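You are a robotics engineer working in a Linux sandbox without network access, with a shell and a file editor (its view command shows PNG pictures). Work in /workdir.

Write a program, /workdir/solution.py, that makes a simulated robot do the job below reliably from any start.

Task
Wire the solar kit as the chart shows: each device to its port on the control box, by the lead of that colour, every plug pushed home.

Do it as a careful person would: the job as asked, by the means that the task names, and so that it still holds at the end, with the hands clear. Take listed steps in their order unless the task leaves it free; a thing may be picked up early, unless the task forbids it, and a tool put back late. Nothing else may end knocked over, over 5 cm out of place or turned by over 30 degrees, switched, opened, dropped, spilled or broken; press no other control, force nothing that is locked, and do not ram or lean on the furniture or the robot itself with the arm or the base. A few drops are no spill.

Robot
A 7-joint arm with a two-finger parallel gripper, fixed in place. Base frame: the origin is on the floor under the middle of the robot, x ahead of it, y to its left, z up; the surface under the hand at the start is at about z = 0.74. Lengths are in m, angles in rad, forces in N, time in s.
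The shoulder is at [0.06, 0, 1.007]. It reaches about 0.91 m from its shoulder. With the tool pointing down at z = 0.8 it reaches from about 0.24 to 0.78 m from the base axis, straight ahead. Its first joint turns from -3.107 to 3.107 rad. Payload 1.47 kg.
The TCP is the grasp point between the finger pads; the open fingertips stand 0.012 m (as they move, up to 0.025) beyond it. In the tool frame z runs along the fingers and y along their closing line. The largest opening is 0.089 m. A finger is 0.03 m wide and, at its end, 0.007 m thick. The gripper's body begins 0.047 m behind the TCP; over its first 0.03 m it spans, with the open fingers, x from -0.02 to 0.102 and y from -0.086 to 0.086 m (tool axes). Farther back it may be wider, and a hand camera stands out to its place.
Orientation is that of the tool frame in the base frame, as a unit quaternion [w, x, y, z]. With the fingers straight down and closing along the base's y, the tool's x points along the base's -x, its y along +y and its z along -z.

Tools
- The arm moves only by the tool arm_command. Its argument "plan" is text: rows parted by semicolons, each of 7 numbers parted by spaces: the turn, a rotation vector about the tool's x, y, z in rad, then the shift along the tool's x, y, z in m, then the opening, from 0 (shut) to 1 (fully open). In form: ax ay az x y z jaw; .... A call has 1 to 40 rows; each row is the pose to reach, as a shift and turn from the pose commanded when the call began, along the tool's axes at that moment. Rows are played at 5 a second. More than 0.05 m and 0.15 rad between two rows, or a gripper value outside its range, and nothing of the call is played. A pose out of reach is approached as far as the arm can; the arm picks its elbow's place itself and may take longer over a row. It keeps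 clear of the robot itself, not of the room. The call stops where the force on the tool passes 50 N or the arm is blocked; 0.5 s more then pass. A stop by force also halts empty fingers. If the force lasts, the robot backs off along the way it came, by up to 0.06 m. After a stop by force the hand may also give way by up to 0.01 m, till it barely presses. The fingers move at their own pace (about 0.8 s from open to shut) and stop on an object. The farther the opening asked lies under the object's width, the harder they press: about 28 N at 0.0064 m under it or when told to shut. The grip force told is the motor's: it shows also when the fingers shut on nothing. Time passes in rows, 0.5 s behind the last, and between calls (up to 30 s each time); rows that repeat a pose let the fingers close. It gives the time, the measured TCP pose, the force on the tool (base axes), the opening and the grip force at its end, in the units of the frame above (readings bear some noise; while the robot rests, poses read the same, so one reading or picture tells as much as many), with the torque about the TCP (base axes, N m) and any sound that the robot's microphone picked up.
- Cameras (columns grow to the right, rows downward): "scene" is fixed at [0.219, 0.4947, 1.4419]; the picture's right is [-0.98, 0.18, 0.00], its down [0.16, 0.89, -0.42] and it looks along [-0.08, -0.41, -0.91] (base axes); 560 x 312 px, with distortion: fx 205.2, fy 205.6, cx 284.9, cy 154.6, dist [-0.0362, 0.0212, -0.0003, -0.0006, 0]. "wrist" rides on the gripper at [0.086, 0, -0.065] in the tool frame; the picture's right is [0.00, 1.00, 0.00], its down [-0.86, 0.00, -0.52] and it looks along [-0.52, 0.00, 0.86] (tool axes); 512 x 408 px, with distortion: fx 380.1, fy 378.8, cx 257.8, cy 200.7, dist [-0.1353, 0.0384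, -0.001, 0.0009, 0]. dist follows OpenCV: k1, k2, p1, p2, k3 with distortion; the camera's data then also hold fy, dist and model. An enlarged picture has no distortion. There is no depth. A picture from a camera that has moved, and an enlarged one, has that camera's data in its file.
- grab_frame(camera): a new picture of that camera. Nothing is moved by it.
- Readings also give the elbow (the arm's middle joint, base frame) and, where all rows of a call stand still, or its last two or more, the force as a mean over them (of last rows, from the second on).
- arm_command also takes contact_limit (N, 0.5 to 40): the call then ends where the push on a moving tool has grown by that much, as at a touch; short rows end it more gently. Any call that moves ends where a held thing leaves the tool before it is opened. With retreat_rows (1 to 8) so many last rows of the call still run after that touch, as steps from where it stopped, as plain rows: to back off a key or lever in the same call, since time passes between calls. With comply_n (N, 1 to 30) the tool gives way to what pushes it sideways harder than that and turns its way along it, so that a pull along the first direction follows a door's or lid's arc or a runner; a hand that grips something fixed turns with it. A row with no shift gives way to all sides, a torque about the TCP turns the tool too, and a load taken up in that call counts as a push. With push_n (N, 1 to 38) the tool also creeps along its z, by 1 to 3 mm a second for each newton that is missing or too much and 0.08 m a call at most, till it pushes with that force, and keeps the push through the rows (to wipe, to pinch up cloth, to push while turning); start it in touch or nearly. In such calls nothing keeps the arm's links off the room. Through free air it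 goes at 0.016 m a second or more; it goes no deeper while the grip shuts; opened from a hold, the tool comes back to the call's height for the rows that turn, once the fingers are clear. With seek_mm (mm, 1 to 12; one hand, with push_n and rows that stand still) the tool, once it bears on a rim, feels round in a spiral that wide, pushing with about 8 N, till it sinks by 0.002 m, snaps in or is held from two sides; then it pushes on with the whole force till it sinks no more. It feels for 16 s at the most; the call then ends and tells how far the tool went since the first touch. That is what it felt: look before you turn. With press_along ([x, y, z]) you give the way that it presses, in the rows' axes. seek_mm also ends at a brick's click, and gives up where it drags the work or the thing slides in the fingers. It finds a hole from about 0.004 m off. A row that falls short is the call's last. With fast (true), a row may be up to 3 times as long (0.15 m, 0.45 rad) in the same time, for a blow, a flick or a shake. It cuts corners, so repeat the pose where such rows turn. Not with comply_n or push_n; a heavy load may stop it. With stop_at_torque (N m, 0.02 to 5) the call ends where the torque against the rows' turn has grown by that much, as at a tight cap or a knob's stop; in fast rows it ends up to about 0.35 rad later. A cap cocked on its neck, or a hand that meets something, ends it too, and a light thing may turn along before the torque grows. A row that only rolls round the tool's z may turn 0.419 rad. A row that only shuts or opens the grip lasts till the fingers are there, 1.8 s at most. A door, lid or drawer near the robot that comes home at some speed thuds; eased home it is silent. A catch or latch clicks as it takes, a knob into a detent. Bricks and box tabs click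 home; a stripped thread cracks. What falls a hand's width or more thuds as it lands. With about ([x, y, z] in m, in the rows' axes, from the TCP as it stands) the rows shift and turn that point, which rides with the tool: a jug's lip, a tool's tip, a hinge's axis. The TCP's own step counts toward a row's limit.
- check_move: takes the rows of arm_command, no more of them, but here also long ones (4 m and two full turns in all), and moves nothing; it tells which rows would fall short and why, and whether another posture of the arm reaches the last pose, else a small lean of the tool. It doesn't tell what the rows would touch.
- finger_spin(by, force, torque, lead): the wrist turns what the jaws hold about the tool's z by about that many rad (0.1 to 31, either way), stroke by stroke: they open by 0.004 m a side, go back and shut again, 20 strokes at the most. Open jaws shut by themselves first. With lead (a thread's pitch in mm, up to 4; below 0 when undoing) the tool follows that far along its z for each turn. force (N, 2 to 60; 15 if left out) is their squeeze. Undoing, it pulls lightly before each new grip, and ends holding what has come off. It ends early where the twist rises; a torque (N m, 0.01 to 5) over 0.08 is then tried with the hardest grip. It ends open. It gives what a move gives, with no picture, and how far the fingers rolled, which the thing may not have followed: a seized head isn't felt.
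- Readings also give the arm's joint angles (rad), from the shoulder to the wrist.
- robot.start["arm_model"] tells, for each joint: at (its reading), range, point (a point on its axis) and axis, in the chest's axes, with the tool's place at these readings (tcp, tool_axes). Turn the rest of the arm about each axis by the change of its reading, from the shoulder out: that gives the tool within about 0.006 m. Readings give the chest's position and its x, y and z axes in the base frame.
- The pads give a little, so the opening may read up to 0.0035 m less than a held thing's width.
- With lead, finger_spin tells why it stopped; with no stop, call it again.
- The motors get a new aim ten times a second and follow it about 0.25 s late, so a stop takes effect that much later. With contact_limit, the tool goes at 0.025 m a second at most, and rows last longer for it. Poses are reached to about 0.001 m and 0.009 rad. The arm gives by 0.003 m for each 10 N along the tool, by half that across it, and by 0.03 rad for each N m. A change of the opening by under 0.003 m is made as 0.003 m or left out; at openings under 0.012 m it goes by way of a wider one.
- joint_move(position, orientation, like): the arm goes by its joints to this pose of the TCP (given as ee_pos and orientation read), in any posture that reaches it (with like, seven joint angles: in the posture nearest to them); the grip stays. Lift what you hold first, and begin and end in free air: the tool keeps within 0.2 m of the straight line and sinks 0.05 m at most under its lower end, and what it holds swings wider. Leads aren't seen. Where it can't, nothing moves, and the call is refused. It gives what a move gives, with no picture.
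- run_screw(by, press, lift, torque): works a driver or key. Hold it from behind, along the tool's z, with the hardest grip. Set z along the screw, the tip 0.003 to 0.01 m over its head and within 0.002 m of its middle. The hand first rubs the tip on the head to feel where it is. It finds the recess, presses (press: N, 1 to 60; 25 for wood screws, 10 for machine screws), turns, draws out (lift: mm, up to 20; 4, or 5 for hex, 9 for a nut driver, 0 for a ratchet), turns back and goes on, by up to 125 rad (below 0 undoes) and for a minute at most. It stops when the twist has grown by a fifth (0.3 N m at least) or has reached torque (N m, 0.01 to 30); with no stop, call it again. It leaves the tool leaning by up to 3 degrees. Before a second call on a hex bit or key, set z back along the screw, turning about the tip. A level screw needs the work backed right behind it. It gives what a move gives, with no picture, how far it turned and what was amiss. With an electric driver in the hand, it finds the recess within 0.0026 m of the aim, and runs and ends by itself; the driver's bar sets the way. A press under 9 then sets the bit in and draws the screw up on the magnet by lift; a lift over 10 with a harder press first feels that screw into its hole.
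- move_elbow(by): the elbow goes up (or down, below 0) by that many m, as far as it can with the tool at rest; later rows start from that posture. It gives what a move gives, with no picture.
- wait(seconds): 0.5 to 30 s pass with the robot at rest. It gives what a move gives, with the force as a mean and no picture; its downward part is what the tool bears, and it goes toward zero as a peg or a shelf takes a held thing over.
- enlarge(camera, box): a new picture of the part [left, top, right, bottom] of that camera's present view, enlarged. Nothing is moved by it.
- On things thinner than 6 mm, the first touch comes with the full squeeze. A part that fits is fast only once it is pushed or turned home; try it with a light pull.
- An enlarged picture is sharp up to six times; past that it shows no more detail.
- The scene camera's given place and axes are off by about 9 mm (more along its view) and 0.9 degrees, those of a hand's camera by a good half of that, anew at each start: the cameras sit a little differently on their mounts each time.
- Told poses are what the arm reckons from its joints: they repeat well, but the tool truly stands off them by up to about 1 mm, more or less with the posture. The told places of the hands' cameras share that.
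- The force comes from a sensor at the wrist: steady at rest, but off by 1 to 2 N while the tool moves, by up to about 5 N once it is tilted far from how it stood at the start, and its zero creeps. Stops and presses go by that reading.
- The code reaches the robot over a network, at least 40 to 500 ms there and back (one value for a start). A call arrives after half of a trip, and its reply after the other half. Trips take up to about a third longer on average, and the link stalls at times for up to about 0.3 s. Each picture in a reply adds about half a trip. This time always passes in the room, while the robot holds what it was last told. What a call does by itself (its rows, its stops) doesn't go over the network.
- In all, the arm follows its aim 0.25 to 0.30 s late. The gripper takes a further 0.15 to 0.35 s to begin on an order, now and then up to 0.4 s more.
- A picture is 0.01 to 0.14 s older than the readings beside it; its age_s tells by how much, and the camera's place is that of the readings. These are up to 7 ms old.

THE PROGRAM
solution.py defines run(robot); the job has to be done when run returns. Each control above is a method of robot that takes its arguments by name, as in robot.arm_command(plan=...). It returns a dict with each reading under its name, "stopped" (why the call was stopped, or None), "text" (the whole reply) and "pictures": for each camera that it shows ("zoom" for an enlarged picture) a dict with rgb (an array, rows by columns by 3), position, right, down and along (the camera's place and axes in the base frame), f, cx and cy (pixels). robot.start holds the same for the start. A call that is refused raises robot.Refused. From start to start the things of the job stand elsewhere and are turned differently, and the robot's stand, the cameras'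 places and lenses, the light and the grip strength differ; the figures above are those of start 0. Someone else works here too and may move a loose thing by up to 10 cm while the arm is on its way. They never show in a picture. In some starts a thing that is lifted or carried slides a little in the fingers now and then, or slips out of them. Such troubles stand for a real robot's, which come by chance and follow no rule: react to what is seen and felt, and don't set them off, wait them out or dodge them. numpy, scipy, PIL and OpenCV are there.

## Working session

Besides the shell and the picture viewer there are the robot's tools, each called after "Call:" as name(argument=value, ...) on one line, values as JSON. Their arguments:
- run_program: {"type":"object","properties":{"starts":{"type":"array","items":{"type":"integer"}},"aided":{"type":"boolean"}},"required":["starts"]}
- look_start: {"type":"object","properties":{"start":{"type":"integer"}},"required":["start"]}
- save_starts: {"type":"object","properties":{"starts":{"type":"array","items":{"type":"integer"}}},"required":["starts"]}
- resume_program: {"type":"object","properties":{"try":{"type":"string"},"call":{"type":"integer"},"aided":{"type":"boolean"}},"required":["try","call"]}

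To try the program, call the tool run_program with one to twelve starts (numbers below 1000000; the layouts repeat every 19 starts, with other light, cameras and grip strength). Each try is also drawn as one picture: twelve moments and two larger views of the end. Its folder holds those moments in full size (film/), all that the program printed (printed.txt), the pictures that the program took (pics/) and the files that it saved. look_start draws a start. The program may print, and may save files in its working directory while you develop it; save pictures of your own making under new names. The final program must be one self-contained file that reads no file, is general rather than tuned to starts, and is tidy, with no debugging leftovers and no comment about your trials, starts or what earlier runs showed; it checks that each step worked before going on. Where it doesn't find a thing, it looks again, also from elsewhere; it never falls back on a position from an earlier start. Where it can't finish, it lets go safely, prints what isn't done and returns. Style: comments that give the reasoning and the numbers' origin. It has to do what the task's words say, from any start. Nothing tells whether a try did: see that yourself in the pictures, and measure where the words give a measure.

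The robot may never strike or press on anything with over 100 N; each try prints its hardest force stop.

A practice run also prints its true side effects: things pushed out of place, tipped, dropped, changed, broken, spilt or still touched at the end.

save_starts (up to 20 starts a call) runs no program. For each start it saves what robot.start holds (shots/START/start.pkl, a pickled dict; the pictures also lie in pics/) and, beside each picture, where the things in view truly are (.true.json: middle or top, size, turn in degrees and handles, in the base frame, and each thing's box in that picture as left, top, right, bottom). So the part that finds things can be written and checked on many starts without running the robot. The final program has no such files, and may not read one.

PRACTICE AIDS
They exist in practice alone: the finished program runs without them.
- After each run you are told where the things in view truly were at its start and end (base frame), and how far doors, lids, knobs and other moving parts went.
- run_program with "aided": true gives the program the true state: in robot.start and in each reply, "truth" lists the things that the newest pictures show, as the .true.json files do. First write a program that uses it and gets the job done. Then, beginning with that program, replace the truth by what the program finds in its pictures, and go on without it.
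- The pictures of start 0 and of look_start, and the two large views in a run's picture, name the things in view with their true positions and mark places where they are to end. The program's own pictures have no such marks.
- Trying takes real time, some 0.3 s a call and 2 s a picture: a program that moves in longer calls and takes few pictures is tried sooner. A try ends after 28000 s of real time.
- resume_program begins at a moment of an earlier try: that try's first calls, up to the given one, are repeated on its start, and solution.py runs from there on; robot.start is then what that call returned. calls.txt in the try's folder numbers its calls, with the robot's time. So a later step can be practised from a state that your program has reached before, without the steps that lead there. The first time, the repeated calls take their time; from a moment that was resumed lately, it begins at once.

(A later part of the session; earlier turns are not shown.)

View /workdir/v/a.png

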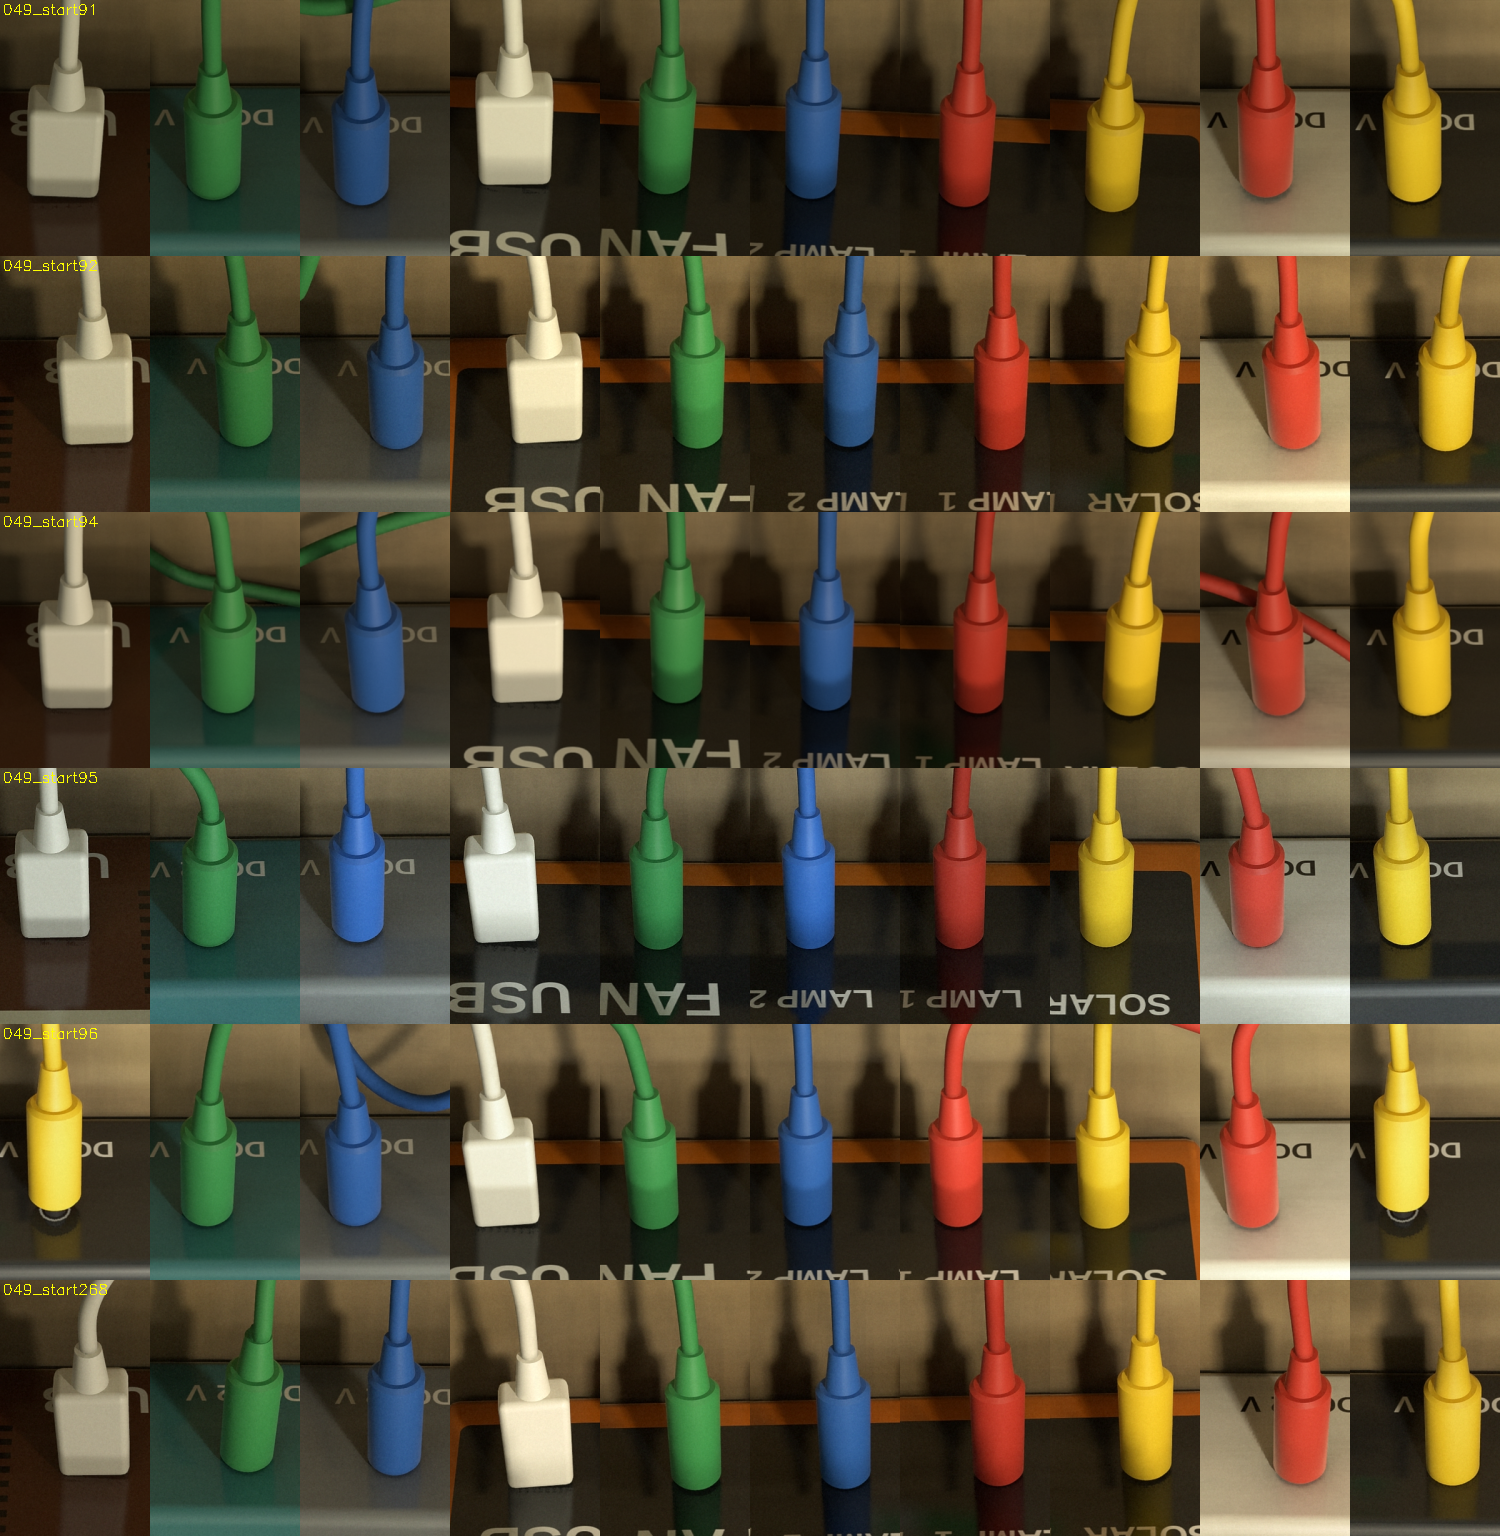

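```bash
cd /workdir && ls && wc -l src/*.py solution.py && cat src/job.py
```

```text
b1.py
b2.py
base.py
build.sh
cam_part.py
cat_im.py
e1.py
e10.py
e11.py
e2.py
e3.py
e4.py
e5.py
e6.py
e7.py
e8.py
e9.py
ed.py
ends.py
ex.py
ex1.py
ex10.py
ex11.py
ex12.py
ex13.py
ex14.py
ex15.py
ex2.py
ex20.py
ex21.py
ex22.py
ex3.py
ex30.py
ex31.py
ex32.py
ex33.py
ex34.py
ex35.py
ex36.py
ex4.py
ex5.py
ex6.py
ex7.py
ex8.py
ex9.py
he0.npy
kin.py
kin_part.py
lg.sh
m0.py
maps.py
mk.py
model0.py
pic.py
pics
prof.py
rounds.py
runs
sheet.py
shots
sm.py
solution.py
solution_030.py
solution_039.py
solution_044.py
solution_045.py
solution_046.py
solution_049.py
src
src_021
src_023
src_030
src_039
src_044
src_045
src_046
src_049
start0
strip.py
t1.py
t10.py
t11.py
t12.py
t13.py
t14.py
t15.py
t16.py
t17.py
t18.py
t2.py
t20.py
t21.py
t22.py
t3.py
t30.py
t31.py
t32.py
t33.py
t34.py
t35.py
t36.py
t37.py
t4.py
t40.py
t41.py
t42.py
t43.py
t5.py
t6.py
t7.py
t8.py
t9.py
usb.py
util.py
v
   246 src/arm.py
    37 src/dev.py
    69 src/head.py
   527 src/job.py
   262 src/kit.py
   313 src/plan.py
   226 src/see.py
   159 src/table.py
  1766 solution.py
  3605 total


class Job:
    """Wires one plug after another, and maps the table anew before each, since every move shifts the cords."""

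    def __init__(self, robot):
        self.arm = Arm(robot)
        self.eye = Eye(self.arm)
        self.kit = Kit(self.eye)
        self.table = None
        # Where plugs went home, from where they were expected to, in socket axes. The sag is there from the outset.
        self.aims = [UP * PIN_SAG] * 2
        self.tried = []         # (what, where), so that what doesn't help isn't done over and over
        self.on_edge = []       # where the fingers have found a USB plug standing on its narrow side
        self.roll = ROLL        # which way such a plug is rolled next
        self.wound = set()      # the colours of leads that were seen wound round each other

    def open_sockets(self, colour):
        return [socket for socket in self.kit.sockets if socket.colour == colour and not socket.filled]

    def map_table(self):
        """Maps the table from three places. Returns whether the box still stands where it stood."""
        kit, arm, stayed = self.kit, self.arm, True
        self.table = TableMap(kit.origin, kit.yaw, kit.is_open)
        for v in sorted((0.22, -0.03, -0.28), reverse=bool(kit.uv(arm.p)[1] > 0)):
            target = kit.point(-0.18, v)
            # The last joint ends where the tool faces straight out; the hand stays on its present side of that.
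            askew = wrap(kit.yaw - bearing(target))
            yaw = bearing(target) + (min(askew, 0.2) if arm.q[6] < 0 else max(askew, -0.2))
            if self.eye.go(target, tool(yaw, -0.25), 0.44, 0.12) or self.eye.go(target, tool(yaw), 0.4, 0.3):
                arm.grip(FULL_OPENING)
                picture = self.eye.look()
                hidden = self.eye.fingers(picture)
                self.table.paste(picture, hidden)
                stayed &= kit.box_stayed(picture, hidden)
        return stayed

    def close_up(self, middle, yaw):
        """An enlarged picture of a plug that is thought to be there."""
        return self.eye.zoom(middle + block((-0.034, 0.028), (-0.02, 0.02), (-0.012, 0.012)) @ turn(UP * yaw).T)

    def last_look(self, plug):
        """The firm hold as a close picture gives it, since the lead may have been moved. None if it is gone."""
        colour, picture = plug.colour, self.close_up(plug.middle, plug.yaw)

        def lying(x):
            return plug.middle + (x[0], x[1], 0), plug.yaw + x[2], x[3]

        def pose(x):
            middle, tilt = tipped(lying(x)[0], *lying(x))
            return middle, tilt @ turn(UP * lying(x)[1])

        # A raised tail shortens the outline. So does the shade on a USB plug's rear, by as much as 0.35 rad would.
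        x, mismatch = fit_plug(picture, colour, self.table.wood, pose, (0, 0, 0, 0.3), (0.006, 0.006, 0.2, 0.12))
        log('    pitch %.2f' % x[3])
        if x[3] < (0.42 if colour == USB_LEAD else 0.12):
            x, mismatch = fit_plug(picture, colour, self.table.wood, lambda x: pose((*x, 0)),
                                   (0, 0, 0), (0.006, 0.006, 0.2))
            x = (*x, 0)
        log('    fit', np.array(x), 'mismatch %.2f' % mismatch, 'call', _CALLS[0])
        # The outline tends to overstate the pitch, by up to about 0.15 rad.
        return firm_hold(colour, *lying(x)[:2], max(x[3] - 0.07, 0)) if mismatch < 0.55 else None

    # Taking, carrying and laying down.

    def lower(self, hold):
        """Puts the fingertips down. Returns how far above the table they were stopped."""
        self.arm.move([hold.raised(0.03), hold.raised(hold.tips + 0.016)], jaw=hold.jaw)
        self.arm.move([hold.raised(hold.tips or -0.003)], step=0.003, contact_limit=3)
        height = self.arm.p[2] - hold.p[2]
        log('    lowered %.4f' % height, np.round(self.arm.force, 1))
        if self.arm.reply['stopped']:
            self.arm.shift(UP * 0.0004)
        return height

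    def holds(self, width):
        """Whether the fingers have stopped on something of that width; the pads give by a millimetre or two."""
        return abs(self.arm.opening - width) < 0.0025 and self.arm.opening > 0.002

    def let_go(self, jaw):
        """Opens and leaves along the fingers at first, in case the plug leans on one."""
        arm = self.arm
        arm.grip(jaw)
        out = arm.p - arm.R[:, 2] * 0.025
        arm.move([(out, arm.R), (out + UP * 0.045, arm.R)])

    def take(self, hold):
        """Shuts the fingers only if they got all the way down, and keeps only what has the right width."""
        if self.lower(hold) < hold.tips + 0.0025 + 0.002 * (hold.tips > 0):
            self.arm.grip(0)
            log('    opening %.4f' % self.arm.opening)
            if self.holds(hold.width):
                return True
            if hold.width == plug_width(USB_LEAD) and self.holds(plug_height(USB_LEAD)):
                self.on_edge.append(hold.p + hold.R[:, 2] * TIP)
        self.let_go(hold.jaw)
        return False

    def carry(self, way):
        """Gently, so that a cord that is caught stops the hand before it pulls a plug out, which takes 5 N or more."""
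        arm, rows = self.arm, between(self.arm.p, self.arm.R, way, 0.035)
        for _ in range(4):
            zero = arm.force
            if arm.play(rows, contact_limit=5):
                return True
            # A plug that only jerked past another cord leaves no force behind.
            if arm.opening < 0.002 or np.linalg.norm(arm.force - zero) > 3.5:
                break
            nearest = np.argmin([np.linalg.norm(p - arm.p) + 0.1 * np.linalg.norm(turn_of(R.T @ arm.R))
                                 for p, R in rows])
            rows = between(arm.p, arm.R, rows[min(nearest + 1, len(rows) - 1):], 0.036, 0.135)
        return False

    def bring(self, way, rest):
        """Carries the lead along the way. After a hoist it hangs free: the rest needs no feeling, and if a joint
        runs out up there, the arm may take another posture."""
        arm = self.arm
        if not self.carry(way[1:]) and (arm.reply['stopped'] or not rest):
            return False
        if not rest:
            return True
        if not arm.move(rest[:3]) and (arm.reply['stopped'] or not arm.reach(*rest[2], rest[3:])):
            return False
        arm.robot.wait(seconds=1.5)         # till it has stopped swinging
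        return arm.move(rest[3:])

    def lay_down(self, hold, p, R):
        """Lays what the hand still holds on the table at p; if the cord holds it back, where it gets to."""
        arm, p = self.arm, at_level(p, max(hold.p[2] + hold.tips, standing(p, R, hold.jaw + 0.004)[2]))
        if self.holds(hold.width):
            over, low = (at_level(p, np.clip(arm.p[2], p[2] + 0.03, TABLE + 0.3)), R), (p + UP * 0.012, R)
            if not self.carry([over, low]) and not arm.reply['stopped'] and arm.reach(*over, [low]):
                self.carry([low])
            arm.move([(at_level(arm.p, p[2] + 0.001), arm.R)], step=0.004, contact_limit=3)
        self.let_go(hold.jaw + 0.004)

    def get_clear(self):
        """Rises by feel, since another cord may hang on a finger; one that is plugged in is taut 25 cm up.

        If that stops the hand, it goes down again, and opens and turns to shed the cord, or, near the kit, steps aside.
        """
        arm, low, R = self.arm, self.arm.p, self.arm.R
        if low[2] > TABLE + 0.25:
            return
        for jaw, swing in ((0.06, 0.9), (0.06, -0.9), (0.012, 0), (FULL_OPENING, 1.6), (FULL_OPENING, -1.6), (0.03, 0)):
            if arm.move([(low + UP * 0.1, arm.R), (aloft(low), arm.R)], contact_limit=4) or not arm.reply['stopped']:
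                return
            log('NOTE hooked')
            shed = [(low, arm.R), (low, turn(UP * swing) @ R)]
            if arm.clearance(shed, jaw) > 0.004:
                arm.move(shed, jaw, contact_limit=5)
            else:
                aside = low - heading(self.kit.yaw) * 0.05 + left_of(self.kit.yaw) * swing * 0.04
                arm.move([(low, arm.R), (aside, arm.R)], contact_limit=5)

    def lay_elsewhere(self, hold, way, rest=()):
        """Moves a plug or its cord to a better place, or back where it was if something holds it."""
        self.arm.grip(hold.jaw)
        if self.arm.reach(*hold.raised(0.08), [*way, *rest]) and self.take(hold):
            arrived = self.bring(way if rest else way[:-1], rest)
            self.lay_down(hold, *((rest or way)[-1] if arrived else way[0]))

    def rake(self, hold, pull):
        """Draws a cord away from the kit with shut fingers, where the hand has no room to grip."""
        arm = self.arm
        arm.grip(0)
        if arm.reach(hold.p + UP * 0.08 + pull / 2, hold.R, [hold.raised(0), (hold.p + pull, hold.R)]):
            if self.lower(hold) < 0.006:
                arm.shift(pull, step=0.01, contact_limit=10)
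                arm.shift(UP * 0.004 - unit(pull) * 0.006)
            arm.shift(UP * 0.08 + pull / 3)

    # Plugging in.

    def plug_in(self, plug, socket, way, rest=()):
        """Takes a plug to its socket and pushes it home. If any step fails, the plug ends up lying on the table."""
        arm, hold = self.arm, firm_hold(plug.colour, plug.middle, plug.yaw)
        arm.grip(hold.jaw)
        if not arm.reach(*hold.raised(0.08), [*way, *rest, home_pose(socket)]):
            return
        hold = self.last_look(plug)
        if not hold or self.kit.gap(hand_points(*hold.raised(hold.tips), hold.jaw)) < 0.001 or not self.take(hold):
            return
        # The plug sits that much lower in the fingers as they stood higher than they should.
        low = np.clip(arm.p[2] - hold.p[2] - hold.seat, -min(hold.seat, 0.005), 0.002)
        if not self.bring(way, rest):
            return self.lay_down(hold, hold.p, hold.R)
        result = self.try_socket(socket, (rest[2] if rest else way[0])[0], low)
        if result == 'too stiff':
            # The devices stand firm against any push, so this plug goes there, and the other to the box.
            self.back_off(socket)
            device = self.open_sockets(plug.colour)[-1]
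            if arm.reach(*waiting_pose(device), [home_pose(device)]):
                socket, result = device, self.try_socket(device, socket.place, low)
        if result not in ('home', 'half in'):
            return self.put_aside(socket)
        arm.grip(hold.jaw)
        socket.filled, socket.home = True, result == 'home'
        if socket.home:
            self.leave(socket)
        else:
            self.press_home(socket)

    def try_socket(self, socket, came_from, low):
        """Tries the place where the socket is seen, and then places around it. Returns what `insert` does."""
        self.sight_socket(socket, came_from)
        probe(self, 'brought', socket.colour)
        result = 'missed'
        for step in SEARCH:
            if result == 'missed' and self.holds(plug_width(socket.colour)):
                result = self.insert(socket, np.mean(self.aims, 0) + np.r_[0, step] * SEARCH_STEP, low)
        return result

    def back_off(self, socket):
        arm, inward = self.arm, heading(socket.yaw)
        self.carry([(arm.p - inward * 0.01, arm.R), (arm.p - inward * 0.03 + UP * 0.04, arm.R)])

    def put_aside(self, socket):
        """Lays the plug in the hand down before a socket that did not take it."""
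        self.back_off(socket)
        hold = firm_hold(socket.colour, socket.place - heading(socket.yaw) * 0.1, socket.yaw)
        self.lay_down(hold, hold.p, hold.R)
        if socket in self.kit.ports:
            self.kit.find_box(bearing(self.kit.box))

    def sight_socket(self, socket, came_from):
        """Looks past the fingers at the socket, first from the side that the cord trails to.

        If cords hide it from both sides, the place found before stands, and the push will tell.
        """
        arm, (home, R), left = self.arm, home_pose(socket), left_of(socket.yaw)
        first = 1 if (came_from - home) @ left > 0 else -1
        for side in (first, -first):
            p = home - heading(socket.yaw) * 0.035 + left * side * 0.035 + UP * 0.06
            if arm.clearance([(arm.p, arm.R), (p, R)], arm.opening) > 0.002 and self.carry([(p, R)]):
                spot = self.kit.measure(socket, (0.014, 0.01), 0.6)
                if spot:
                    return self.kit.correct(socket, spot.place())
        log('DOUBT', socket.name)

    def push(self, socket, start, R, most, travel=None):
        """Pushes along a line from start, step by step: 'home' at the snap, 'missed', or 'stuck' in the hole.

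        With `travel`, the pin is known to be in the hole, and to be home within that distance.
        The arm gives by about 0.5 mm for each newton and sags by a third of that, so each step aims anew at the line.
        At first the line follows the push of the hole's chamfer; under load it is kept, or the plug would fold in
        the fingers. A pin that jams is rocked about its tip. At a port the pin also bears down: each newton of that
        lets the box stand 0.8 N more before it slides.
        """
        arm, snaps, axes, inward = self.arm, self.arm.snaps, turn(UP * socket.yaw), heading(socket.yaw)
        tip, tilts = axes @ (0.032, 0, -0.022), itertools.cycle(WIGGLES)    # the pin's tip from the TCP
        port, touch, before, deepest, tilt, stalls = socket in self.kit.ports, None, -1.0, -1.0, np.eye(3), 0
        arm.play([(start, R)] * 2)
        zero = arm.force
        for _ in range(45):
            force = arm.force - zero
            push, gone = -force @ inward, (arm.p + arm.R @ R.T @ tip - tip - start) @ inward
            log('      ', np.round((arm.p + arm.R @ R.T @ tip - tip - start) @ axes * 1e3, 1), np.round(force @ axes, 1), np.round(turn_of(tilt) @ axes, 2)[1:])
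            if touch is None and push > 2:
                touch, start = gone, start + UP * 0.0004
< truncated lines 387-394 >
...4))):
                break
            if touch is not None and (port or not loaded):
                start = start + np.clip(across * 0.00015, -0.0005, 0.0005)
            if push > 7 and gone - before < 0.0006:
                tilt = turn(axes @ next(tilts))
            before, step = gone, np.clip((limit - push) * 0.0004, -0.001, 0.0018)
            aim = start + inward * (gone + step) + UP * step / 3 * (loaded and not port)
            arm.play([(aim + tip - tilt @ tip, tilt @ R)] * 2)
        # The push is taken off, so that the hand doesn't jump when it lets go.
        arm.shift(inward * min((arm.force - zero) @ inward, 0) * 0.0004)
        return 'home' if arm.snaps > snaps else 'stuck' if inside and arm.opening > 0.002 else 'missed'

    def draw_out(self, socket, start, R):
        """Draws the pin back to `start`. False if it doesn't come."""
        arm, inward = self.arm, heading(socket.yaw)
        zero = arm.force
        for _ in range(10):
            gone, pull = (arm.p - start) @ inward, (arm.force - zero) @ inward
            if gone < 0.002 and pull < 6:
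                return True
            if pull > BOX_HOLDS:
                break
            arm.play([(start + inward * (gone - 0.003), R)] * 2)
        arm.shift(inward * (arm.force - zero) @ inward * 0.0004)
        return False

    def insert(self, socket, aim, low):
        """One try at a socket: 'home' or 'half in', or, with the pin drawn back again, 'missed' or 'too stiff'."""
        arm, (home, R), inward, axes = self.arm, home_pose(socket), heading(socket.yaw), turn(UP * socket.yaw)
        home, choice = home + UP * low, socket in self.kit.ports and len(self.open_sockets(socket.colour)) == 2
        start = home + axes @ aim - inward * (PIN + 0.006)
        if np.linalg.norm(arm.p - start) > 0.02:
            # From above, between the plugs beside it.
            before = start - inward * 0.003
            if not arm.move([(before + UP * 0.03, R), (before, R)], contact_limit=6):
                return 'missed'
        arm.move([(start, R)])
        result = self.push(socket, start, R, BOX_HOLDS if choice else HARDEST_PUSH)
        log('    insert', result, 'end', np.round((arm.p - home) @ axes * 1e3, 1), 'aim', aim, 'call', _CALLS[0])
        probe(self, 'pushed', socket.colour)
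        if result == 'home':
            self.aims.append(np.clip((arm.p - home) @ axes, -0.003, 0.003) * (0, 1, 1))
            return 'home'
        if result == 'stuck' and not choice or not self.draw_out(socket, start, R):
            return 'half in'
        return 'missed' if result == 'missed' else 'too stiff'

    def press_home(self, socket):
        """Takes the plug by its strain relief and pushes on its shoulders, where the fingers can't slip."""
        arm, (home, R), inward = self.arm, home_pose(socket), heading(socket.yaw)
        # In the firm hold the fingers' front corners are 24 mm ahead of the shoulders and 2 mm over the axis.
        # They go behind the shoulders and just under the axis: a push any lower would jam the pin.
        start = home + turn(UP * socket.yaw) @ np.mean(self.aims, 0) - inward * (0.024 + PIN) - UP * 0.0045
        arm.grip(plug_width(socket.colour) + 0.008)
        probe(self, 'loose', socket.colour)
        result = None
        if ((np.linalg.norm(arm.p - home) < 0.02 or arm.reach(start + UP * 0.07, R, [(start, R), (home, R)]))
                and arm.move([(start + UP * 0.002, R)], step=0.012, contact_limit=8) and arm.play([(start, R)] * 2)):
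            log('    at', (arm.p - start) * 1e3, arm.force)
            arm.grip(0)
            log('    at', (arm.p - start) * 1e3, arm.force)
            probe(self, 'gripped', socket.colour)
            result = self.push(socket, start, R, HARDEST_PUSH, PIN + 0.008)
            log('    insert pressed-' + result, 'opening %.4f' % arm.opening, 'call', _CALLS[0])
            arm.grip(plug_width(socket.colour) + 0.008)
        # A plug that has snapped once would snap again. If it stands the push instead, it was home already.
        socket.firm = socket.home and result == 'stuck'
        socket.home = socket.firm or result == 'home'
        self.leave(socket)

    def leave(self, socket):
        arm, inward = self.arm, heading(socket.yaw)
        arm.move([(arm.p + UP * 0.02 - inward * 0.006, arm.R), (arm.p + UP * 0.06 - inward * 0.025, arm.R)])

    def stands_out(self, socket):
        """How far the plug in this socket is from home, as the present view shows it; None if none shows."""
        inward, axes = heading(socket.yaw), turn(UP * socket.yaw)
        middle = socket.place - inward * HALF_BODY
        x, mismatch = fit_plug(self.close_up(middle, socket.yaw), socket.colour, self.table.wood,
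                               lambda x: (middle + axes @ (-x[0], x[1], 0), axes), (0, 0), (0.005, 0.003),
                               rear_only=True)
        return x[0] if mismatch < 0.6 else None

    def inspect(self):
        """Looks at every plug that is in, and presses those that may not be home. True if nothing was amiss."""
        kit, outs = self.kit, {}
        self.arm.grip(0.03)
        filled = [socket for socket in kit.sockets if socket.filled]
        for socket in sorted(filled, key=lambda socket: kit.uv(socket.place)[1]):
            if any(self.eye.go(socket.place, tool(socket.yaw, lean), far) for lean, far in ((0.2, 0.2), (0.3, 0.26))):
                out = self.stands_out(socket)
                log('check', socket.name, out)
                if out is not None:
                    outs[socket] = out
                elif kit.measure(socket, (0.008, 0.006), 0.7):
                    socket.filled = socket.home = socket.firm = False
        # The box creeps by a few millimetres as it is pushed, so its plugs are measured against each other.
        row = np.median([out for socket, out in outs.items() if socket in kit.ports and socket.home] or [0])
        amiss = [socket for socket in kit.sockets if not socket.home]
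        for socket, out in outs.items():
            most = 0.004 + row * (socket in kit.ports)
            if socket.home and not socket.firm and out > most:
                # Its own cord on the table below can lengthen a plug's outline, but hardly in a steeper look as well.
                if not self.eye.go(socket.place, tool(socket.yaw, 0.5), 0.2) or (self.stands_out(socket) or out) > most:
                    amiss.append(socket)
        for socket in amiss:
            if socket.filled:
                log('NOTE press', socket.name)
                self.press_home(socket)
                self.get_clear()
        return not amiss

    # Choosing what to do next.

    def options(self, plan, plug):
        """What can be done with this plug: (cost, what, how often at one place, planning, action).

        A lead's first plug goes to the box. One of the two may be stiffer than the box can stand without sliding;
        if that shows, the other is still free to take its place, and the devices stand firm against either.
        """
        sockets = self.open_sockets(plug.colour)
        near, far = range(6, min(len(plug.cord) - 4, 13), 2), range(14, len(plug.cord) - 4, 3)

        def straight():
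            way = plan.way_to(plug, sockets[0])
            return way and (plug, sockets[0], way)

        def hoisted():
            way = plan.hoist_to(plug, *sockets)
            return way and (plug, sockets[0], *way)

        def move(holds):
            return plan.move_plug(plug, holds, sockets) if len(sockets) == 1 else plan.lay_out(plug, holds)

        def rolled(by):
            return plan.move_plug(plug, plan.body_holds(plug), sockets, by)

        def cord(points):
            return plan.cord_holds(plug.colour, plug.cord, points, plug)

        if plug.on_edge and len(sockets) == 1:
            yield 0.05, 'roll over', 2, lambda: rolled(self.roll) or rolled(-self.roll), self.lay_elsewhere
        if plug.score > 0:
            if plan.lies_free(plug) and not plug.on_edge:
                yield 0.0, 'plug in', 2, straight if len(sockets) == 1 else hoisted, self.plug_in
                if len(sockets) == 2 and not self.table.covers(plug):
                    yield 0.13, 'plug in', 2, straight, self.plug_in
            if not plan.crossed(plug):
                yield 0.14, 'move by body', 1, lambda: move(plan.body_holds(plug)), self.lay_elsewhere
            yield 0.15, 'move by cord', 1, lambda: move(cord(near)), self.lay_elsewhere
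            if not plan.fits(firm_hold(plug.colour, plug.middle, plug.yaw)):
                yield 0.16, 'rake', 2, lambda: plan.rake(plug), self.rake
            cost = 1.0 if plan.crossed(plug) else 0.5
            yield cost, 'move by body', 1, lambda: move(plan.body_holds(plug)), self.lay_elsewhere
        yield 0.9, 'drag', 2, lambda: plan.drag_cord(plug.colour, plug.cord, cord(far)), self.lay_elsewhere

    def loose_plugs(self, colour):
        """The lead's free plugs. Where none shows, the ends of its cord stand for them."""
        kit, sockets = self.kit, [socket for socket in self.kit.sockets if socket.colour == colour]
        if any(socket.place is None for socket in sockets):
            return []

        def loose(plug):
            return not any(socket.filled and np.linalg.norm(plug.middle - socket.place) < 0.07
                           and (plug.score == 0 or abs(wrap(plug.yaw - socket.yaw)) < 0.6) for socket in sockets)

        plugs = [plug for plug in self.table.plugs(colour) if loose(plug) and kit.gap(plug.middle + UP * 0.025) > 0.003]
        return plugs[:len(self.open_sockets(colour))] or list(filter(loose, self.table.cord_ends(colour)))

    def in_the_way(self, colour, plugs):
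        """The loose leads that lie across this one, and would be hoisted with it, or that lean on its device."""
        others = {other for plug in plugs for other in self.table.covers(plug)}.union(
            *(self.table.before(socket) for socket in self.open_sockets(colour) if plugs))
        return {other for other in others - {colour} if self.open_sockets(other)}

    def step(self):
        """Does one thing towards the job. False if there was nothing that could be done."""
        plan, options = Planner(self.kit, self.table), []
        leads = {colour: self.loose_plugs(colour) if self.open_sockets(colour) else [] for colour in TINTS}
        for plug in leads[USB_LEAD]:
            plug.on_edge = any(np.linalg.norm(plug.middle - place) < 0.02 for place in self.on_edge)
        for a, b in itertools.combinations(filter(leads.get, leads), 2):
            if self.table.runs_under(leads[a], b) and self.table.runs_under(leads[b], a):
                log('NOTE wound', a, b)
                self.wound |= {a, b}
        # A lead that is begun is finished. Then comes the USB lead, whose plugs have to stay flat, with what lies on
        # it; then those near the kit, which later loops would cover. Each goes by its outer plug, which has more room.
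        # Two leads wound round each other would rise together. They come last, when other loops hold one down.
        urgent = {USB_LEAD} | self.in_the_way(USB_LEAD, leads[USB_LEAD])
        for colour, plugs in leads.items():
            log('  ', colour, len(self.open_sockets(colour)), [(*np.round(self.kit.uv(p.middle), 3).tolist(), round(float(wrap(p.yaw - self.kit.yaw)), 1), round(float(p.score), 2)) for p in plugs], self.in_the_way(colour, plugs) or '') if self.open_sockets(colour) else None
            distances = [-self.kit.uv(plug.middle)[0] for plug in plugs]
            for plug, distance in zip(plugs, distances):
                rank = (-0.5 if len(self.open_sockets(colour)) == 1 else
                        min(distances) - 0.45 * (colour in urgent) + 0.8 * (colour in self.wound))
                rank += 0.3 * bool(self.in_the_way(colour, plugs)) + 0.03 * (distance < max(distances))
                options += [(rank + cost, plug, *rest) for cost, *rest in self.options(plan, plug)]
        dump_map(self, sum(leads.values(), []))
        for _, plug, what, most, planning, action in sorted(options, key=lambda option: option[0]):
            deed = what, plug.colour, plug.on_edge
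            often = sum(done == deed and np.linalg.norm(place - plug.middle) < 0.015 for done, place in self.tried)
            found = often < most and planning()
            if found:
                log('>>', what, plug.colour, np.array(self.kit.uv(plug.middle)), found[1].name if what == 'plug in' else '', 't', self.arm.reply['t'], 'call', _CALLS[0], 'real %.0f' % (time.time() - _T0))
                self.tried.append((deed, plug.middle))
                if plug.on_edge:
                    # Whatever is done now may lay it flat. If its cord puts it back, the other way may do.
                    self.on_edge, self.roll = [], -self.roll
                action(*found)
                self.get_clear()
                return True
        return False

    def finish(self):
        """Lays down whatever is still in the hand, takes the hand clear, and says what isn't done."""
        arm, kit = self.arm, self.kit
        if arm.jaw == 0 and arm.opening > 0.002:
            jaw, place = arm.opening + 0.008, kit.point(-0.16, np.clip(kit.uv(arm.p)[1], -0.3, 0.3))
            hold = Hold(standing(place, arm.R, jaw), arm.R, jaw, arm.opening)
            self.lay_down(hold, hold.p, hold.R)
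        arm.move([(arm.p + UP * 0.05, arm.R), (aloft(arm.p), arm.R)])
        for socket in kit.sockets:
            if not socket.home:
                print('Not done: the %s lead is not %s the %s.' % (
                    socket.colour, 'pushed home in' if socket.filled else 'in', socket.name))

    def work(self):
        """Ten rounds are the least. The rest is for mishaps and for tangles, which can take many small moves."""
        kit, setbacks = self.kit, 0
        if not kit.survey():
            return
        for _ in range(80):
            if setbacks == 5:
                break
            if all(socket.filled for socket in kit.sockets):
                if self.inspect():
                    return
                setbacks += 1
            elif not self.map_table():
                log('BOX MOVED')
                setbacks += not (kit.find_box(bearing(kit.box)) and self.map_table())
            elif not self.step():
                # Nothing could be done. New pictures may show more, and what failed once may work the next time.
                setbacks, self.tried = setbacks + 1, []
                log('NOTE idle')
                kit.find_missing()
        self.inspect()


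def run(robot):
    robot = counted(robot)
    job = Job(robot)
    try:
        job.work()
    except robot.Refused as refusal:
        print('Stopped, since the robot refused a move:', refusal)
    job.finish()
    log('END', [socket.name for socket in job.kit.sockets if not socket.home], 'real %.0f' % (time.time() - _T0))
    log('TIMES', {k: (v[0], round(v[1])) for k, v in _TIMES.items()})
```

```bash
cd /workdir && sed -n 262,300p src/job.py && cat src/head.py && cat src/arm.py
```

```text
            limit, loaded = most if inside else PROBING, inside and push > PROBING
            across = force + push * inward - UP * np.clip(push - 10, 0, 12) * (port and inside)
            stalls = stalls + 1 if push > limit - 2.5 and (not inside or gone < deepest + 0.0005) else 0
            deepest = deepest if stalls else gone
            # If the hand gets well past the pin's length, the box is sliding, or the plug in the fingers.
            if (arm.snaps > snaps or arm.opening < 0.002 or stalls > (5 if inside else 3) or np.linalg.norm(across) > 15
                    or gone > (travel or (PIN + 0.01 if touch is None else touch + PIN + 0.004))):
                break
            if touch is not None and (port or not loaded):
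                start = start + np.clip(across * 0.00015, -0.0005, 0.0005)
            if push > 7 and gone - before < 0.0006:
                tilt = turn(axes @ next(tilts))
            before, step = gone, np.clip((limit - push) * 0.0004, -0.001, 0.0018)
            aim = start + inward * (gone + step) + UP * step / 3 * (loaded and not port)
            arm.play([(aim + tip - tilt @ tip, tilt @ R)] * 2)
        # The push is taken off, so that the hand doesn't jump when it lets go.
        arm.shift(inward * min((arm.force - zero) @ inward, 0) * 0.0004)
        return 'home' if arm.snaps > snaps else 'stuck' if inside and arm.opening > 0.002 else 'missed'

    def draw_out(self, socket, start, R):
        """Draws the pin back to `start`. False if it doesn't come."""
        arm, inward = self.arm, heading(socket.yaw)
        zero = arm.force
        for _ in range(10):
            gone, pull = (arm.p - start) @ inward, (arm.force - zero) @ inward
            if gone < 0.002 and pull < 6:
                return True
            if pull > BOX_HOLDS:
                break
            arm.play([(start + inward * (gone - 0.003), R)] * 2)
        arm.shift(inward * (arm.force - zero) @ inward * 0.0004)
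        return False

    def insert(self, socket, aim, low):
        """One try at a socket: 'home' or 'half in', or, with the pin drawn back again, 'missed' or 'too stiff'."""
        arm, (home, R), inward, axes = self.arm, home_pose(socket), heading(socket.yaw), turn(UP * socket.yaw)
        home, choice = home + UP * low, socket in self.kit.ports and len(self.open_sockets(socket.colour)) == 2
        start = home + axes @ aim - inward * (PIN + 0.006)
        if np.linalg.norm(arm.p - start) > 0.02:
"""Wires the solar kit: five leads, ten plugs, seen with the hand camera alone once the control box is found.

1. Survey: find the box, fit the camera's mount on its ports, and find the devices' sockets along their row.
2. Map the table by colour, choose a plug, and take it. One that lies badly is first moved into the open.
3. Look at the socket once more, and push the plug in by feel till it is heard to snap. Then back to 2.
4. Look at all ten plugs, and put right any that is not home.

Lengths are in m, angles in rad, forces in N, all in the base frame unless a comment says otherwise.
"""
import itertools
from dataclasses import dataclass, field, replace

import cv2
import numpy as np
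from scipy.ndimage import map_coordinates
from scipy.optimize import least_squares, minimize
from scipy.spatial.transform import Rotation

# What the kit's chart says, in the order of the box's ports from left to right: lead colour, port, device.
CHART = (('yellow', 'SOLAR', 'solar panel'), ('red', 'LAMP 1', 'round lamp'), ('blue', 'LAMP 2', 'tube lamp'),
         ('green', 'FAN', 'desk fan'), ('white', 'USB', 'radio'))
USB_LEAD = 'white'

# The kit's measures (m), taken from enlarged pictures.
TABLE = 0.74
BOX = (0.11, 0.21, 0.105)           # depth, width, height
PORT_PITCH = 0.038
SOCKET_LEVEL = TABLE + 0.035        # the same on the box and on the devices
DEVICE_TOP = 1.0                    # the solar panel's upper edge, with a margin
BOX_BAY = 0.125                     # the lamps' feet leave this much room on either side of the row's middle
TABLE_FRONT, TABLE_RIGHT, TABLE_LEFT = -0.33, -0.47, 0.42     # the table's edges from the middle of the row
HALF_BODY = 0.014                   # a plug's body is 28 mm long
PIN = 0.009                         # its pin's length
CORD = 0.004                        # the cord's thickness
LEAD_LENGTH = 0.47                  # from body to body

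# log(red / green) and log(blue / green) of each lead, less those of the wood: this cancels the colour cast.
TINTS = {'yellow': (0.04, -0.98), 'red': (0.82, 0.07), 'blue': (-0.66, 0.82), 'green': (-0.83, -0.24),
         'white': (-0.14, 0.26)}

# The hand, from the robot's description and from pictures of it.
FULL_OPENING = 0.089
TIP = 0.025                         # nearly shut fingers end this far beyond the TCP
LEAN = 0.3                          # fingers forward by this much keep the hand off the lamps
GRIP_BACK = 0.012                   # the TCP stands this far behind the middle of a plug's body
CARRY = TABLE + 0.125               # the TCP's height on the way to a socket
HOIST = TABLE + 0.55                # the TCP's height at which a lead held by one plug hangs clear of the table
ROLL = 0.75                         # rad; a USB plug on its narrow side tips over at 0.57
LEAST_ROOM = 0.04                   # rad that a planned way has to leave to every joint's limit
MAST = np.array([-0.10, 0.18])      # the pole on the robot's stand, which the elbow has to avoid

# Plugging in, from the task's figures and from the wrist's force sensor.
PROBING = 13                        # N; takes even a stiff pin 1.5 mm into its hole, and doesn't move the box
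BOX_HOLDS = 27                      # N; beyond this the box slides, even while the pin bears down on it
HARDEST_PUSH = 36                   # N; the task's push fits take 35 N at most
WIGGLES = ((0, 0.05, 0), (0, 0, 0.04), (0, -0.05, 0), (0, 0, -0.04))    # about as much play as a pin has in its hole
PIN_SAG = 0.0012                    # the pin hangs this much under where the hand's readings put it
SEARCH_STEP = 0.0012                # a pin finds its hole from about half of this off
SEARCH = ((0, 0), (0, 1), (0, -1), (1, 0), (-1, 0), (1, 1), (-1, 1), (1, -1), (-1, -1), (0, 2), (2, 0.5), (-2, 0.5))

UP = np.array([0.0, 0.0, 1.0])


def plug_width(colour):
    return 0.017 if colour == USB_LEAD else 0.013


def plug_height(colour):
    return 0.011 if colour == USB_LEAD else 0.013


def unit(v):
    v = np.asarray(v, float)
    return v / np.linalg.norm(v, axis=-1, keepdims=True)


def heading(yaw):
    return np.array([np.cos(yaw), np.sin(yaw), 0.0])


def left_of(yaw):
    return heading(yaw + np.pi / 2)


def bearing(v):
    return np.arctan2(v[..., 1], v[..., 0])


def at_level(p, z):
    return np.array([p[0], p[1], z])


def wrap(a):
    return (a + np.pi) % (2 * np.pi) - np.pi


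def turn(rotvec):
    return Rotation.from_rotvec(rotvec).as_matrix()


def turn_of(R):
    return Rotation.from_matrix(R).as_rotvec()


def from_quat(q):
    return Rotation.from_quat([q[1], q[2], q[3], q[0]]).as_matrix()


def tool(yaw, lean=0.0, roll=0.0):
    """The tool's axes with the fingers down, the camera behind them as seen along yaw, and the tips ahead by lean."""
    return Rotation.from_euler('ZXY', [yaw, roll, -lean]).as_matrix() @ np.diag([-1.0, 1.0, -1.0])


class Kinematics:
    """The arm's model, to know beforehand which posture gets through a whole move within the joints' ranges."""

    def __init__(self, start):
        m = start['arm_model']
        chest, axes = np.array(start['chest position']), np.array(start['chest axes']).T
        self.at, self.limits = np.array(m['at']), np.array(m['range'])
        self.points = np.array(m['point']) @ axes.T + chest
        self.axes = unit(np.array(m['axis']) @ axes.T)
        self.tcp = axes @ m['tcp'] + chest
        self.tool = Rotation.from_matrix(axes @ np.array(m['tool_axes']).T).as_matrix()
        self.cross = np.array([np.cross(np.eye(3), a) for a in self.axes])

    def chain(self, Q):
        """For each row of joint angles: the TCP, the tool's axes, the Jacobian and a point on each joint's axis."""
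        n = len(Q)
        R, t = np.tile(np.eye(3), (n, 1, 1)), np.zeros((n, 3))
        points, axes = np.empty((n, 7, 3)), np.empty((n, 7, 3))
        for i, K in enumerate(self.cross):
            points[:, i], axes[:, i] = R @ self.points[i] + t, R @ self.axes[i]
            a = (Q[:, i] - self.at[i])[:, None, None]
            R = R @ (np.eye(3) + np.sin(a) * K + (1 - np.cos(a)) * (K @ K))
            t = points[:, i] - R @ self.points[i]
        p = R @ self.tcp + t
        J = np.concatenate([np.cross(axes, p[:, None] - points), axes], 2).transpose(0, 2, 1)
        return p, R @ self.tool, J, points

    def track(self, Q, p, R, steps):
        """Draws postures to a pose by damped least squares: (postures, which of them got there, joint points)."""
        for k in range(steps + 1):
            now, Rn, J, points = self.chain(Q)
            e = np.c_[p - now, turn_of(R @ Rn.transpose(0, 2, 1))]
            if k == steps:
                return Q, np.abs(e).max(1) < 2e-3, points
            Jt = J.transpose(0, 2, 1)
            d = (Jt @ np.linalg.solve(J @ Jt + 2e-5 * np.eye(6), e[..., None]))[..., 0]
            Q = Q + d / np.maximum(1, np.abs(d).max(1, keepdims=True) / 0.4)

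    def room(self, Q, points):
        """Each posture's distance from trouble, as an angle: a joint's limit, a low elbow, the mast, full stretch."""
        joints = np.minimum(Q - self.limits[:, 0], self.limits[:, 1] - Q).min(1)
        elbow = points[:, 3]
        mast = np.linalg.norm(elbow[:, :2] - MAST, axis=1)
        return np.minimum.reduce([joints, (elbow[:, 2] - 1.06) * 4, (mast - 0.13) * 6, (Q[:, 3] - 0.55),
                                  np.full(len(Q), 0.4)])

    def postures(self, p, R):
        """A spread of postures that reach a pose, from seeds with the elbow swung from far left to far right."""
        az = np.arctan2(p[1], p[0] - 0.06)
        seeds = np.array([[az + a, b, -a, 2.2, 0, 0.7, 0] for a in np.arange(-1.75, 1.8, 0.35)
                          for b in (-0.9, -0.5, -0.2, 0.2, 0.5, 0.9)])
        seeds[:, 6] = wrap(az - np.arctan2(R[1, 0], R[0, 0]))
        Q, ok, _ = self.track(seeds, p, R, 25)
        Q = Q[ok]
        if not len(Q):
            return Q
        null = np.linalg.svd(self.chain(Q)[2])[2][:, -1]
        Q = np.vstack([Q + s * null for s in (-0.4, -0.2, 0, 0.2, 0.4)])
        Q, ok, points = self.track(Q, p, R, 4)
        Q[:, ::2] = wrap(Q[:, ::2])
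        # Postures with the shoulder or wrist turned backwards add nothing, and the way to them leads round the back.
        plain = ((np.abs(Q[:, 0] - az) < 2) & (np.abs(Q[:, 0]) < 2.6)
                 & (np.abs(Q[:, 0] + Q[:, 2] - az) < 1.7) & (np.abs(Q[:, 4]) < 1.9))
        Q = Q[ok & plain & (self.room(Q, points) > 0.02)]
        return Q[np.unique(np.round(Q / 0.15), axis=0, return_index=True)[1]]

    def follow(self, Q, poses):
        """The least room that each posture keeps along these poses."""
        room = np.full(len(Q), np.inf)
        for p, R in poses:
            Q, ok, points = self.track(Q, p, R, 2)
            room = np.minimum(room, np.where(ok, self.room(Q, points), -1))
        return room


def between(p, R, way, step=0.04, swing=0.13):
    """Cuts a way into poses that are close enough for rows, whose limits are 0.05 m and 0.15 rad."""
    out = []
    for p1, R1 in way:
        rv = turn_of(R.T @ R1)
        n = max(1, int(np.ceil(max(np.linalg.norm(p1 - p) / step, np.linalg.norm(rv) / swing))))
        out += [(p + (p1 - p) * k / n, R @ turn(rv * k / n)) for k in range(1, n + 1)]
        p, R = p1, R1
    return out


def hand_points(p, R, jaw):
    """Corners of the hand's outline: fingertips, finger roots, knuckles, body, camera and the block opposite it."""
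    parts = [((-0.015, 0.015), jaw / 2 + 0.007, (0.025,)), ((-0.016, 0.016), jaw / 2 + 0.014, (0.013,)),
             ((-0.007, 0.007), jaw / 2 + 0.051, (-0.043,)), ((-0.02, 0.033), 0.051, (-0.047,)),
             ((-0.037, 0.037), 0.047, (-0.15,)), ((0.085, 0.112), 0.013, (-0.065, -0.095)),
             ((-0.056,), 0.02, (-0.079, -0.117))]
    return np.vstack([block(x, (-y, y), z) for x, y, z in parts]) @ R.T + p


class Arm:
    """Moves in the base frame. p and R are the tool's place and axes as last measured."""

    def __init__(self, robot):
        self.robot, self.kin, self.snaps = robot, Kinematics(robot.start), 0
        self.note(robot.start)
        self.jaw = min(self.opening, FULL_OPENING)
        # How far points are from the nearest obstacle. Till the kit is found, anything may stand as high as a device.
        self.gap = lambda points: points[:, 2].min() - DEVICE_TOP

    def note(self, reply):
        self.reply = reply
        self.p, self.R = np.array(reply['ee_pos']), from_quat(reply['orientation'])
        self.q, self.opening = np.array(reply['joint angles']), reply['opening']
        self.force = np.array(reply['ft_force'])
        self.snaps += 'snap' in reply['text']

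    def play(self, poses, jaw=None, **options):
        """Plays poses as rows. True if the last one was reached with no stop."""
        self.jaw = self.jaw if jaw is None else jaw
        while poses:
            part, poses = poses[:40], poses[40:]        # a call takes 40 rows
            rows = [(*turn_of(self.R.T @ R), *self.R.T @ (p - self.p), self.jaw / FULL_OPENING) for p, R in part]
            plan = '; '.join(' '.join('%.5f' % v for v in row) for row in rows)
            self.note(self.robot.arm_command(plan=plan, **options))
            if self.reply['stopped'] or np.linalg.norm(self.p - part[-1][0]) > 0.015:
                log('      stop:', str(self.reply['stopped'])[:70], self.p - part[-1][0], np.round(self.reply['ft_force'], 1))
                return False
        return True

    def move(self, way, jaw=None, step=0.035, **options):
        return self.play(between(self.p, self.R, way, step), jaw, **options)

    def shift(self, by, **options):
        return self.move([(self.p + by, self.R)], **options)

    def grip(self, jaw):
        if abs(jaw - self.jaw) > 0.001:
            self.play([(self.p, self.R)], jaw)

    def jump(self, p, R, q):
        """One move by the joints, to the posture nearest q. True if the hand got there."""
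        x, y, z, w = Rotation.from_matrix(R).as_quat()
        try:
            self.note(self.robot.joint_move(position=[float(v) for v in p], like=[float(v) for v in q],
                                            orientation=[float(v) for v in (w, x, y, z)]))
        except self.robot.Refused:
            log('      REFUSED', p, q, self.q)
            return False
        return np.linalg.norm(self.p - p) < 0.01

    def posture(self, p, R, then=()):
        """(joint angles, room) of the posture at p, R from which the way `then` can be followed."""
        Q = self.kin.postures(p, R)
        if not len(Q):
            return None, -1.0
        room = self.kin.follow(Q, [(p, R)] + between(p, R, then))
        # Room counts up to 0.22 rad; beyond that the nearest posture wins.
        k = np.argmax(np.minimum(room, 0.22) * 12 - np.abs(Q - self.q).max(1) * 0.3 - 10 * (room < LEAST_ROOM))
        return Q[k], room[k]

    def can_follow(self, way):
        return self.posture(*way[0], way[1:])[1] >= LEAST_ROOM

    def clearance(self, way, jaw):
        """The hand's least distance from all that stands on the table, along a way."""
        return min(self.gap(hand_points(p, R, jaw)) for p, R in [way[0]] + between(*way[0], way[1:], 0.015))

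    def path_is_free(self, q0, q1, margin=0.03):
        """Whether the hand keeps its distance while the joints go evenly from one posture to another."""
        p, R, _, _ = self.kin.chain(np.linspace(q0, q1, 25))
        points = [hand_points(*pose, self.jaw) for pose in zip(p, R)]
        gaps = np.array([min(self.gap(hand), hand[:, 2].min() - TABLE - 0.02) for hand in points])
        return gaps.min() > min(margin, gaps[0] - 0.004, gaps[-1] - 0.004)

    def stopovers(self, p, R, q):
        """(p, R, posture) in the open, from which the last bit to the posture q at p, R is short and free."""
        for part in (0.3, 0.6, 1.0):
            over = p + (aloft(p) - p) * part
            Q, ok, points = self.kin.track(q[None], over, R, 8)
            if ok[0] and self.kin.room(Q, points)[0] > 0.02 and np.abs(Q[0] - q).max() < 1.2:
                yield over, R, Q[0]
        for axes in (R, tool(bearing(-R[:, 0]))):
            for via in sorted(self.kin.postures(aloft(p), axes), key=lambda via: np.abs(via - q).max())[:9:3]:
                yield aloft(p), axes, via

    def reach(self, p, R, then=()):
        """Takes the hand to p, R by its joints, by way of the open air if need be."""
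        q = self.posture(p, R, then)[0]
        if q is None:
            return False
        for again in (False, True):
            if again:
                self.move([(aloft(self.p), self.R)])
            if self.path_is_free(self.q, q) and self.jump(p, R, q):
                return True
            for over, axes, via in self.stopovers(p, R, q):
                if (self.path_is_free(self.q, via) and self.path_is_free(via, q, 0.008)
                        and self.jump(over, axes, via) and self.jump(p, R, q)):
                    return True
        log('      NOREACH', p)
        return False


def aloft(p):
    """The place near p that is higher than all on the table, and easy for the arm."""
    return np.r_[unit(p[:2]) * np.clip(np.hypot(*p[:2]), 0.36, 0.45), max(p[2], 1.1)]
```

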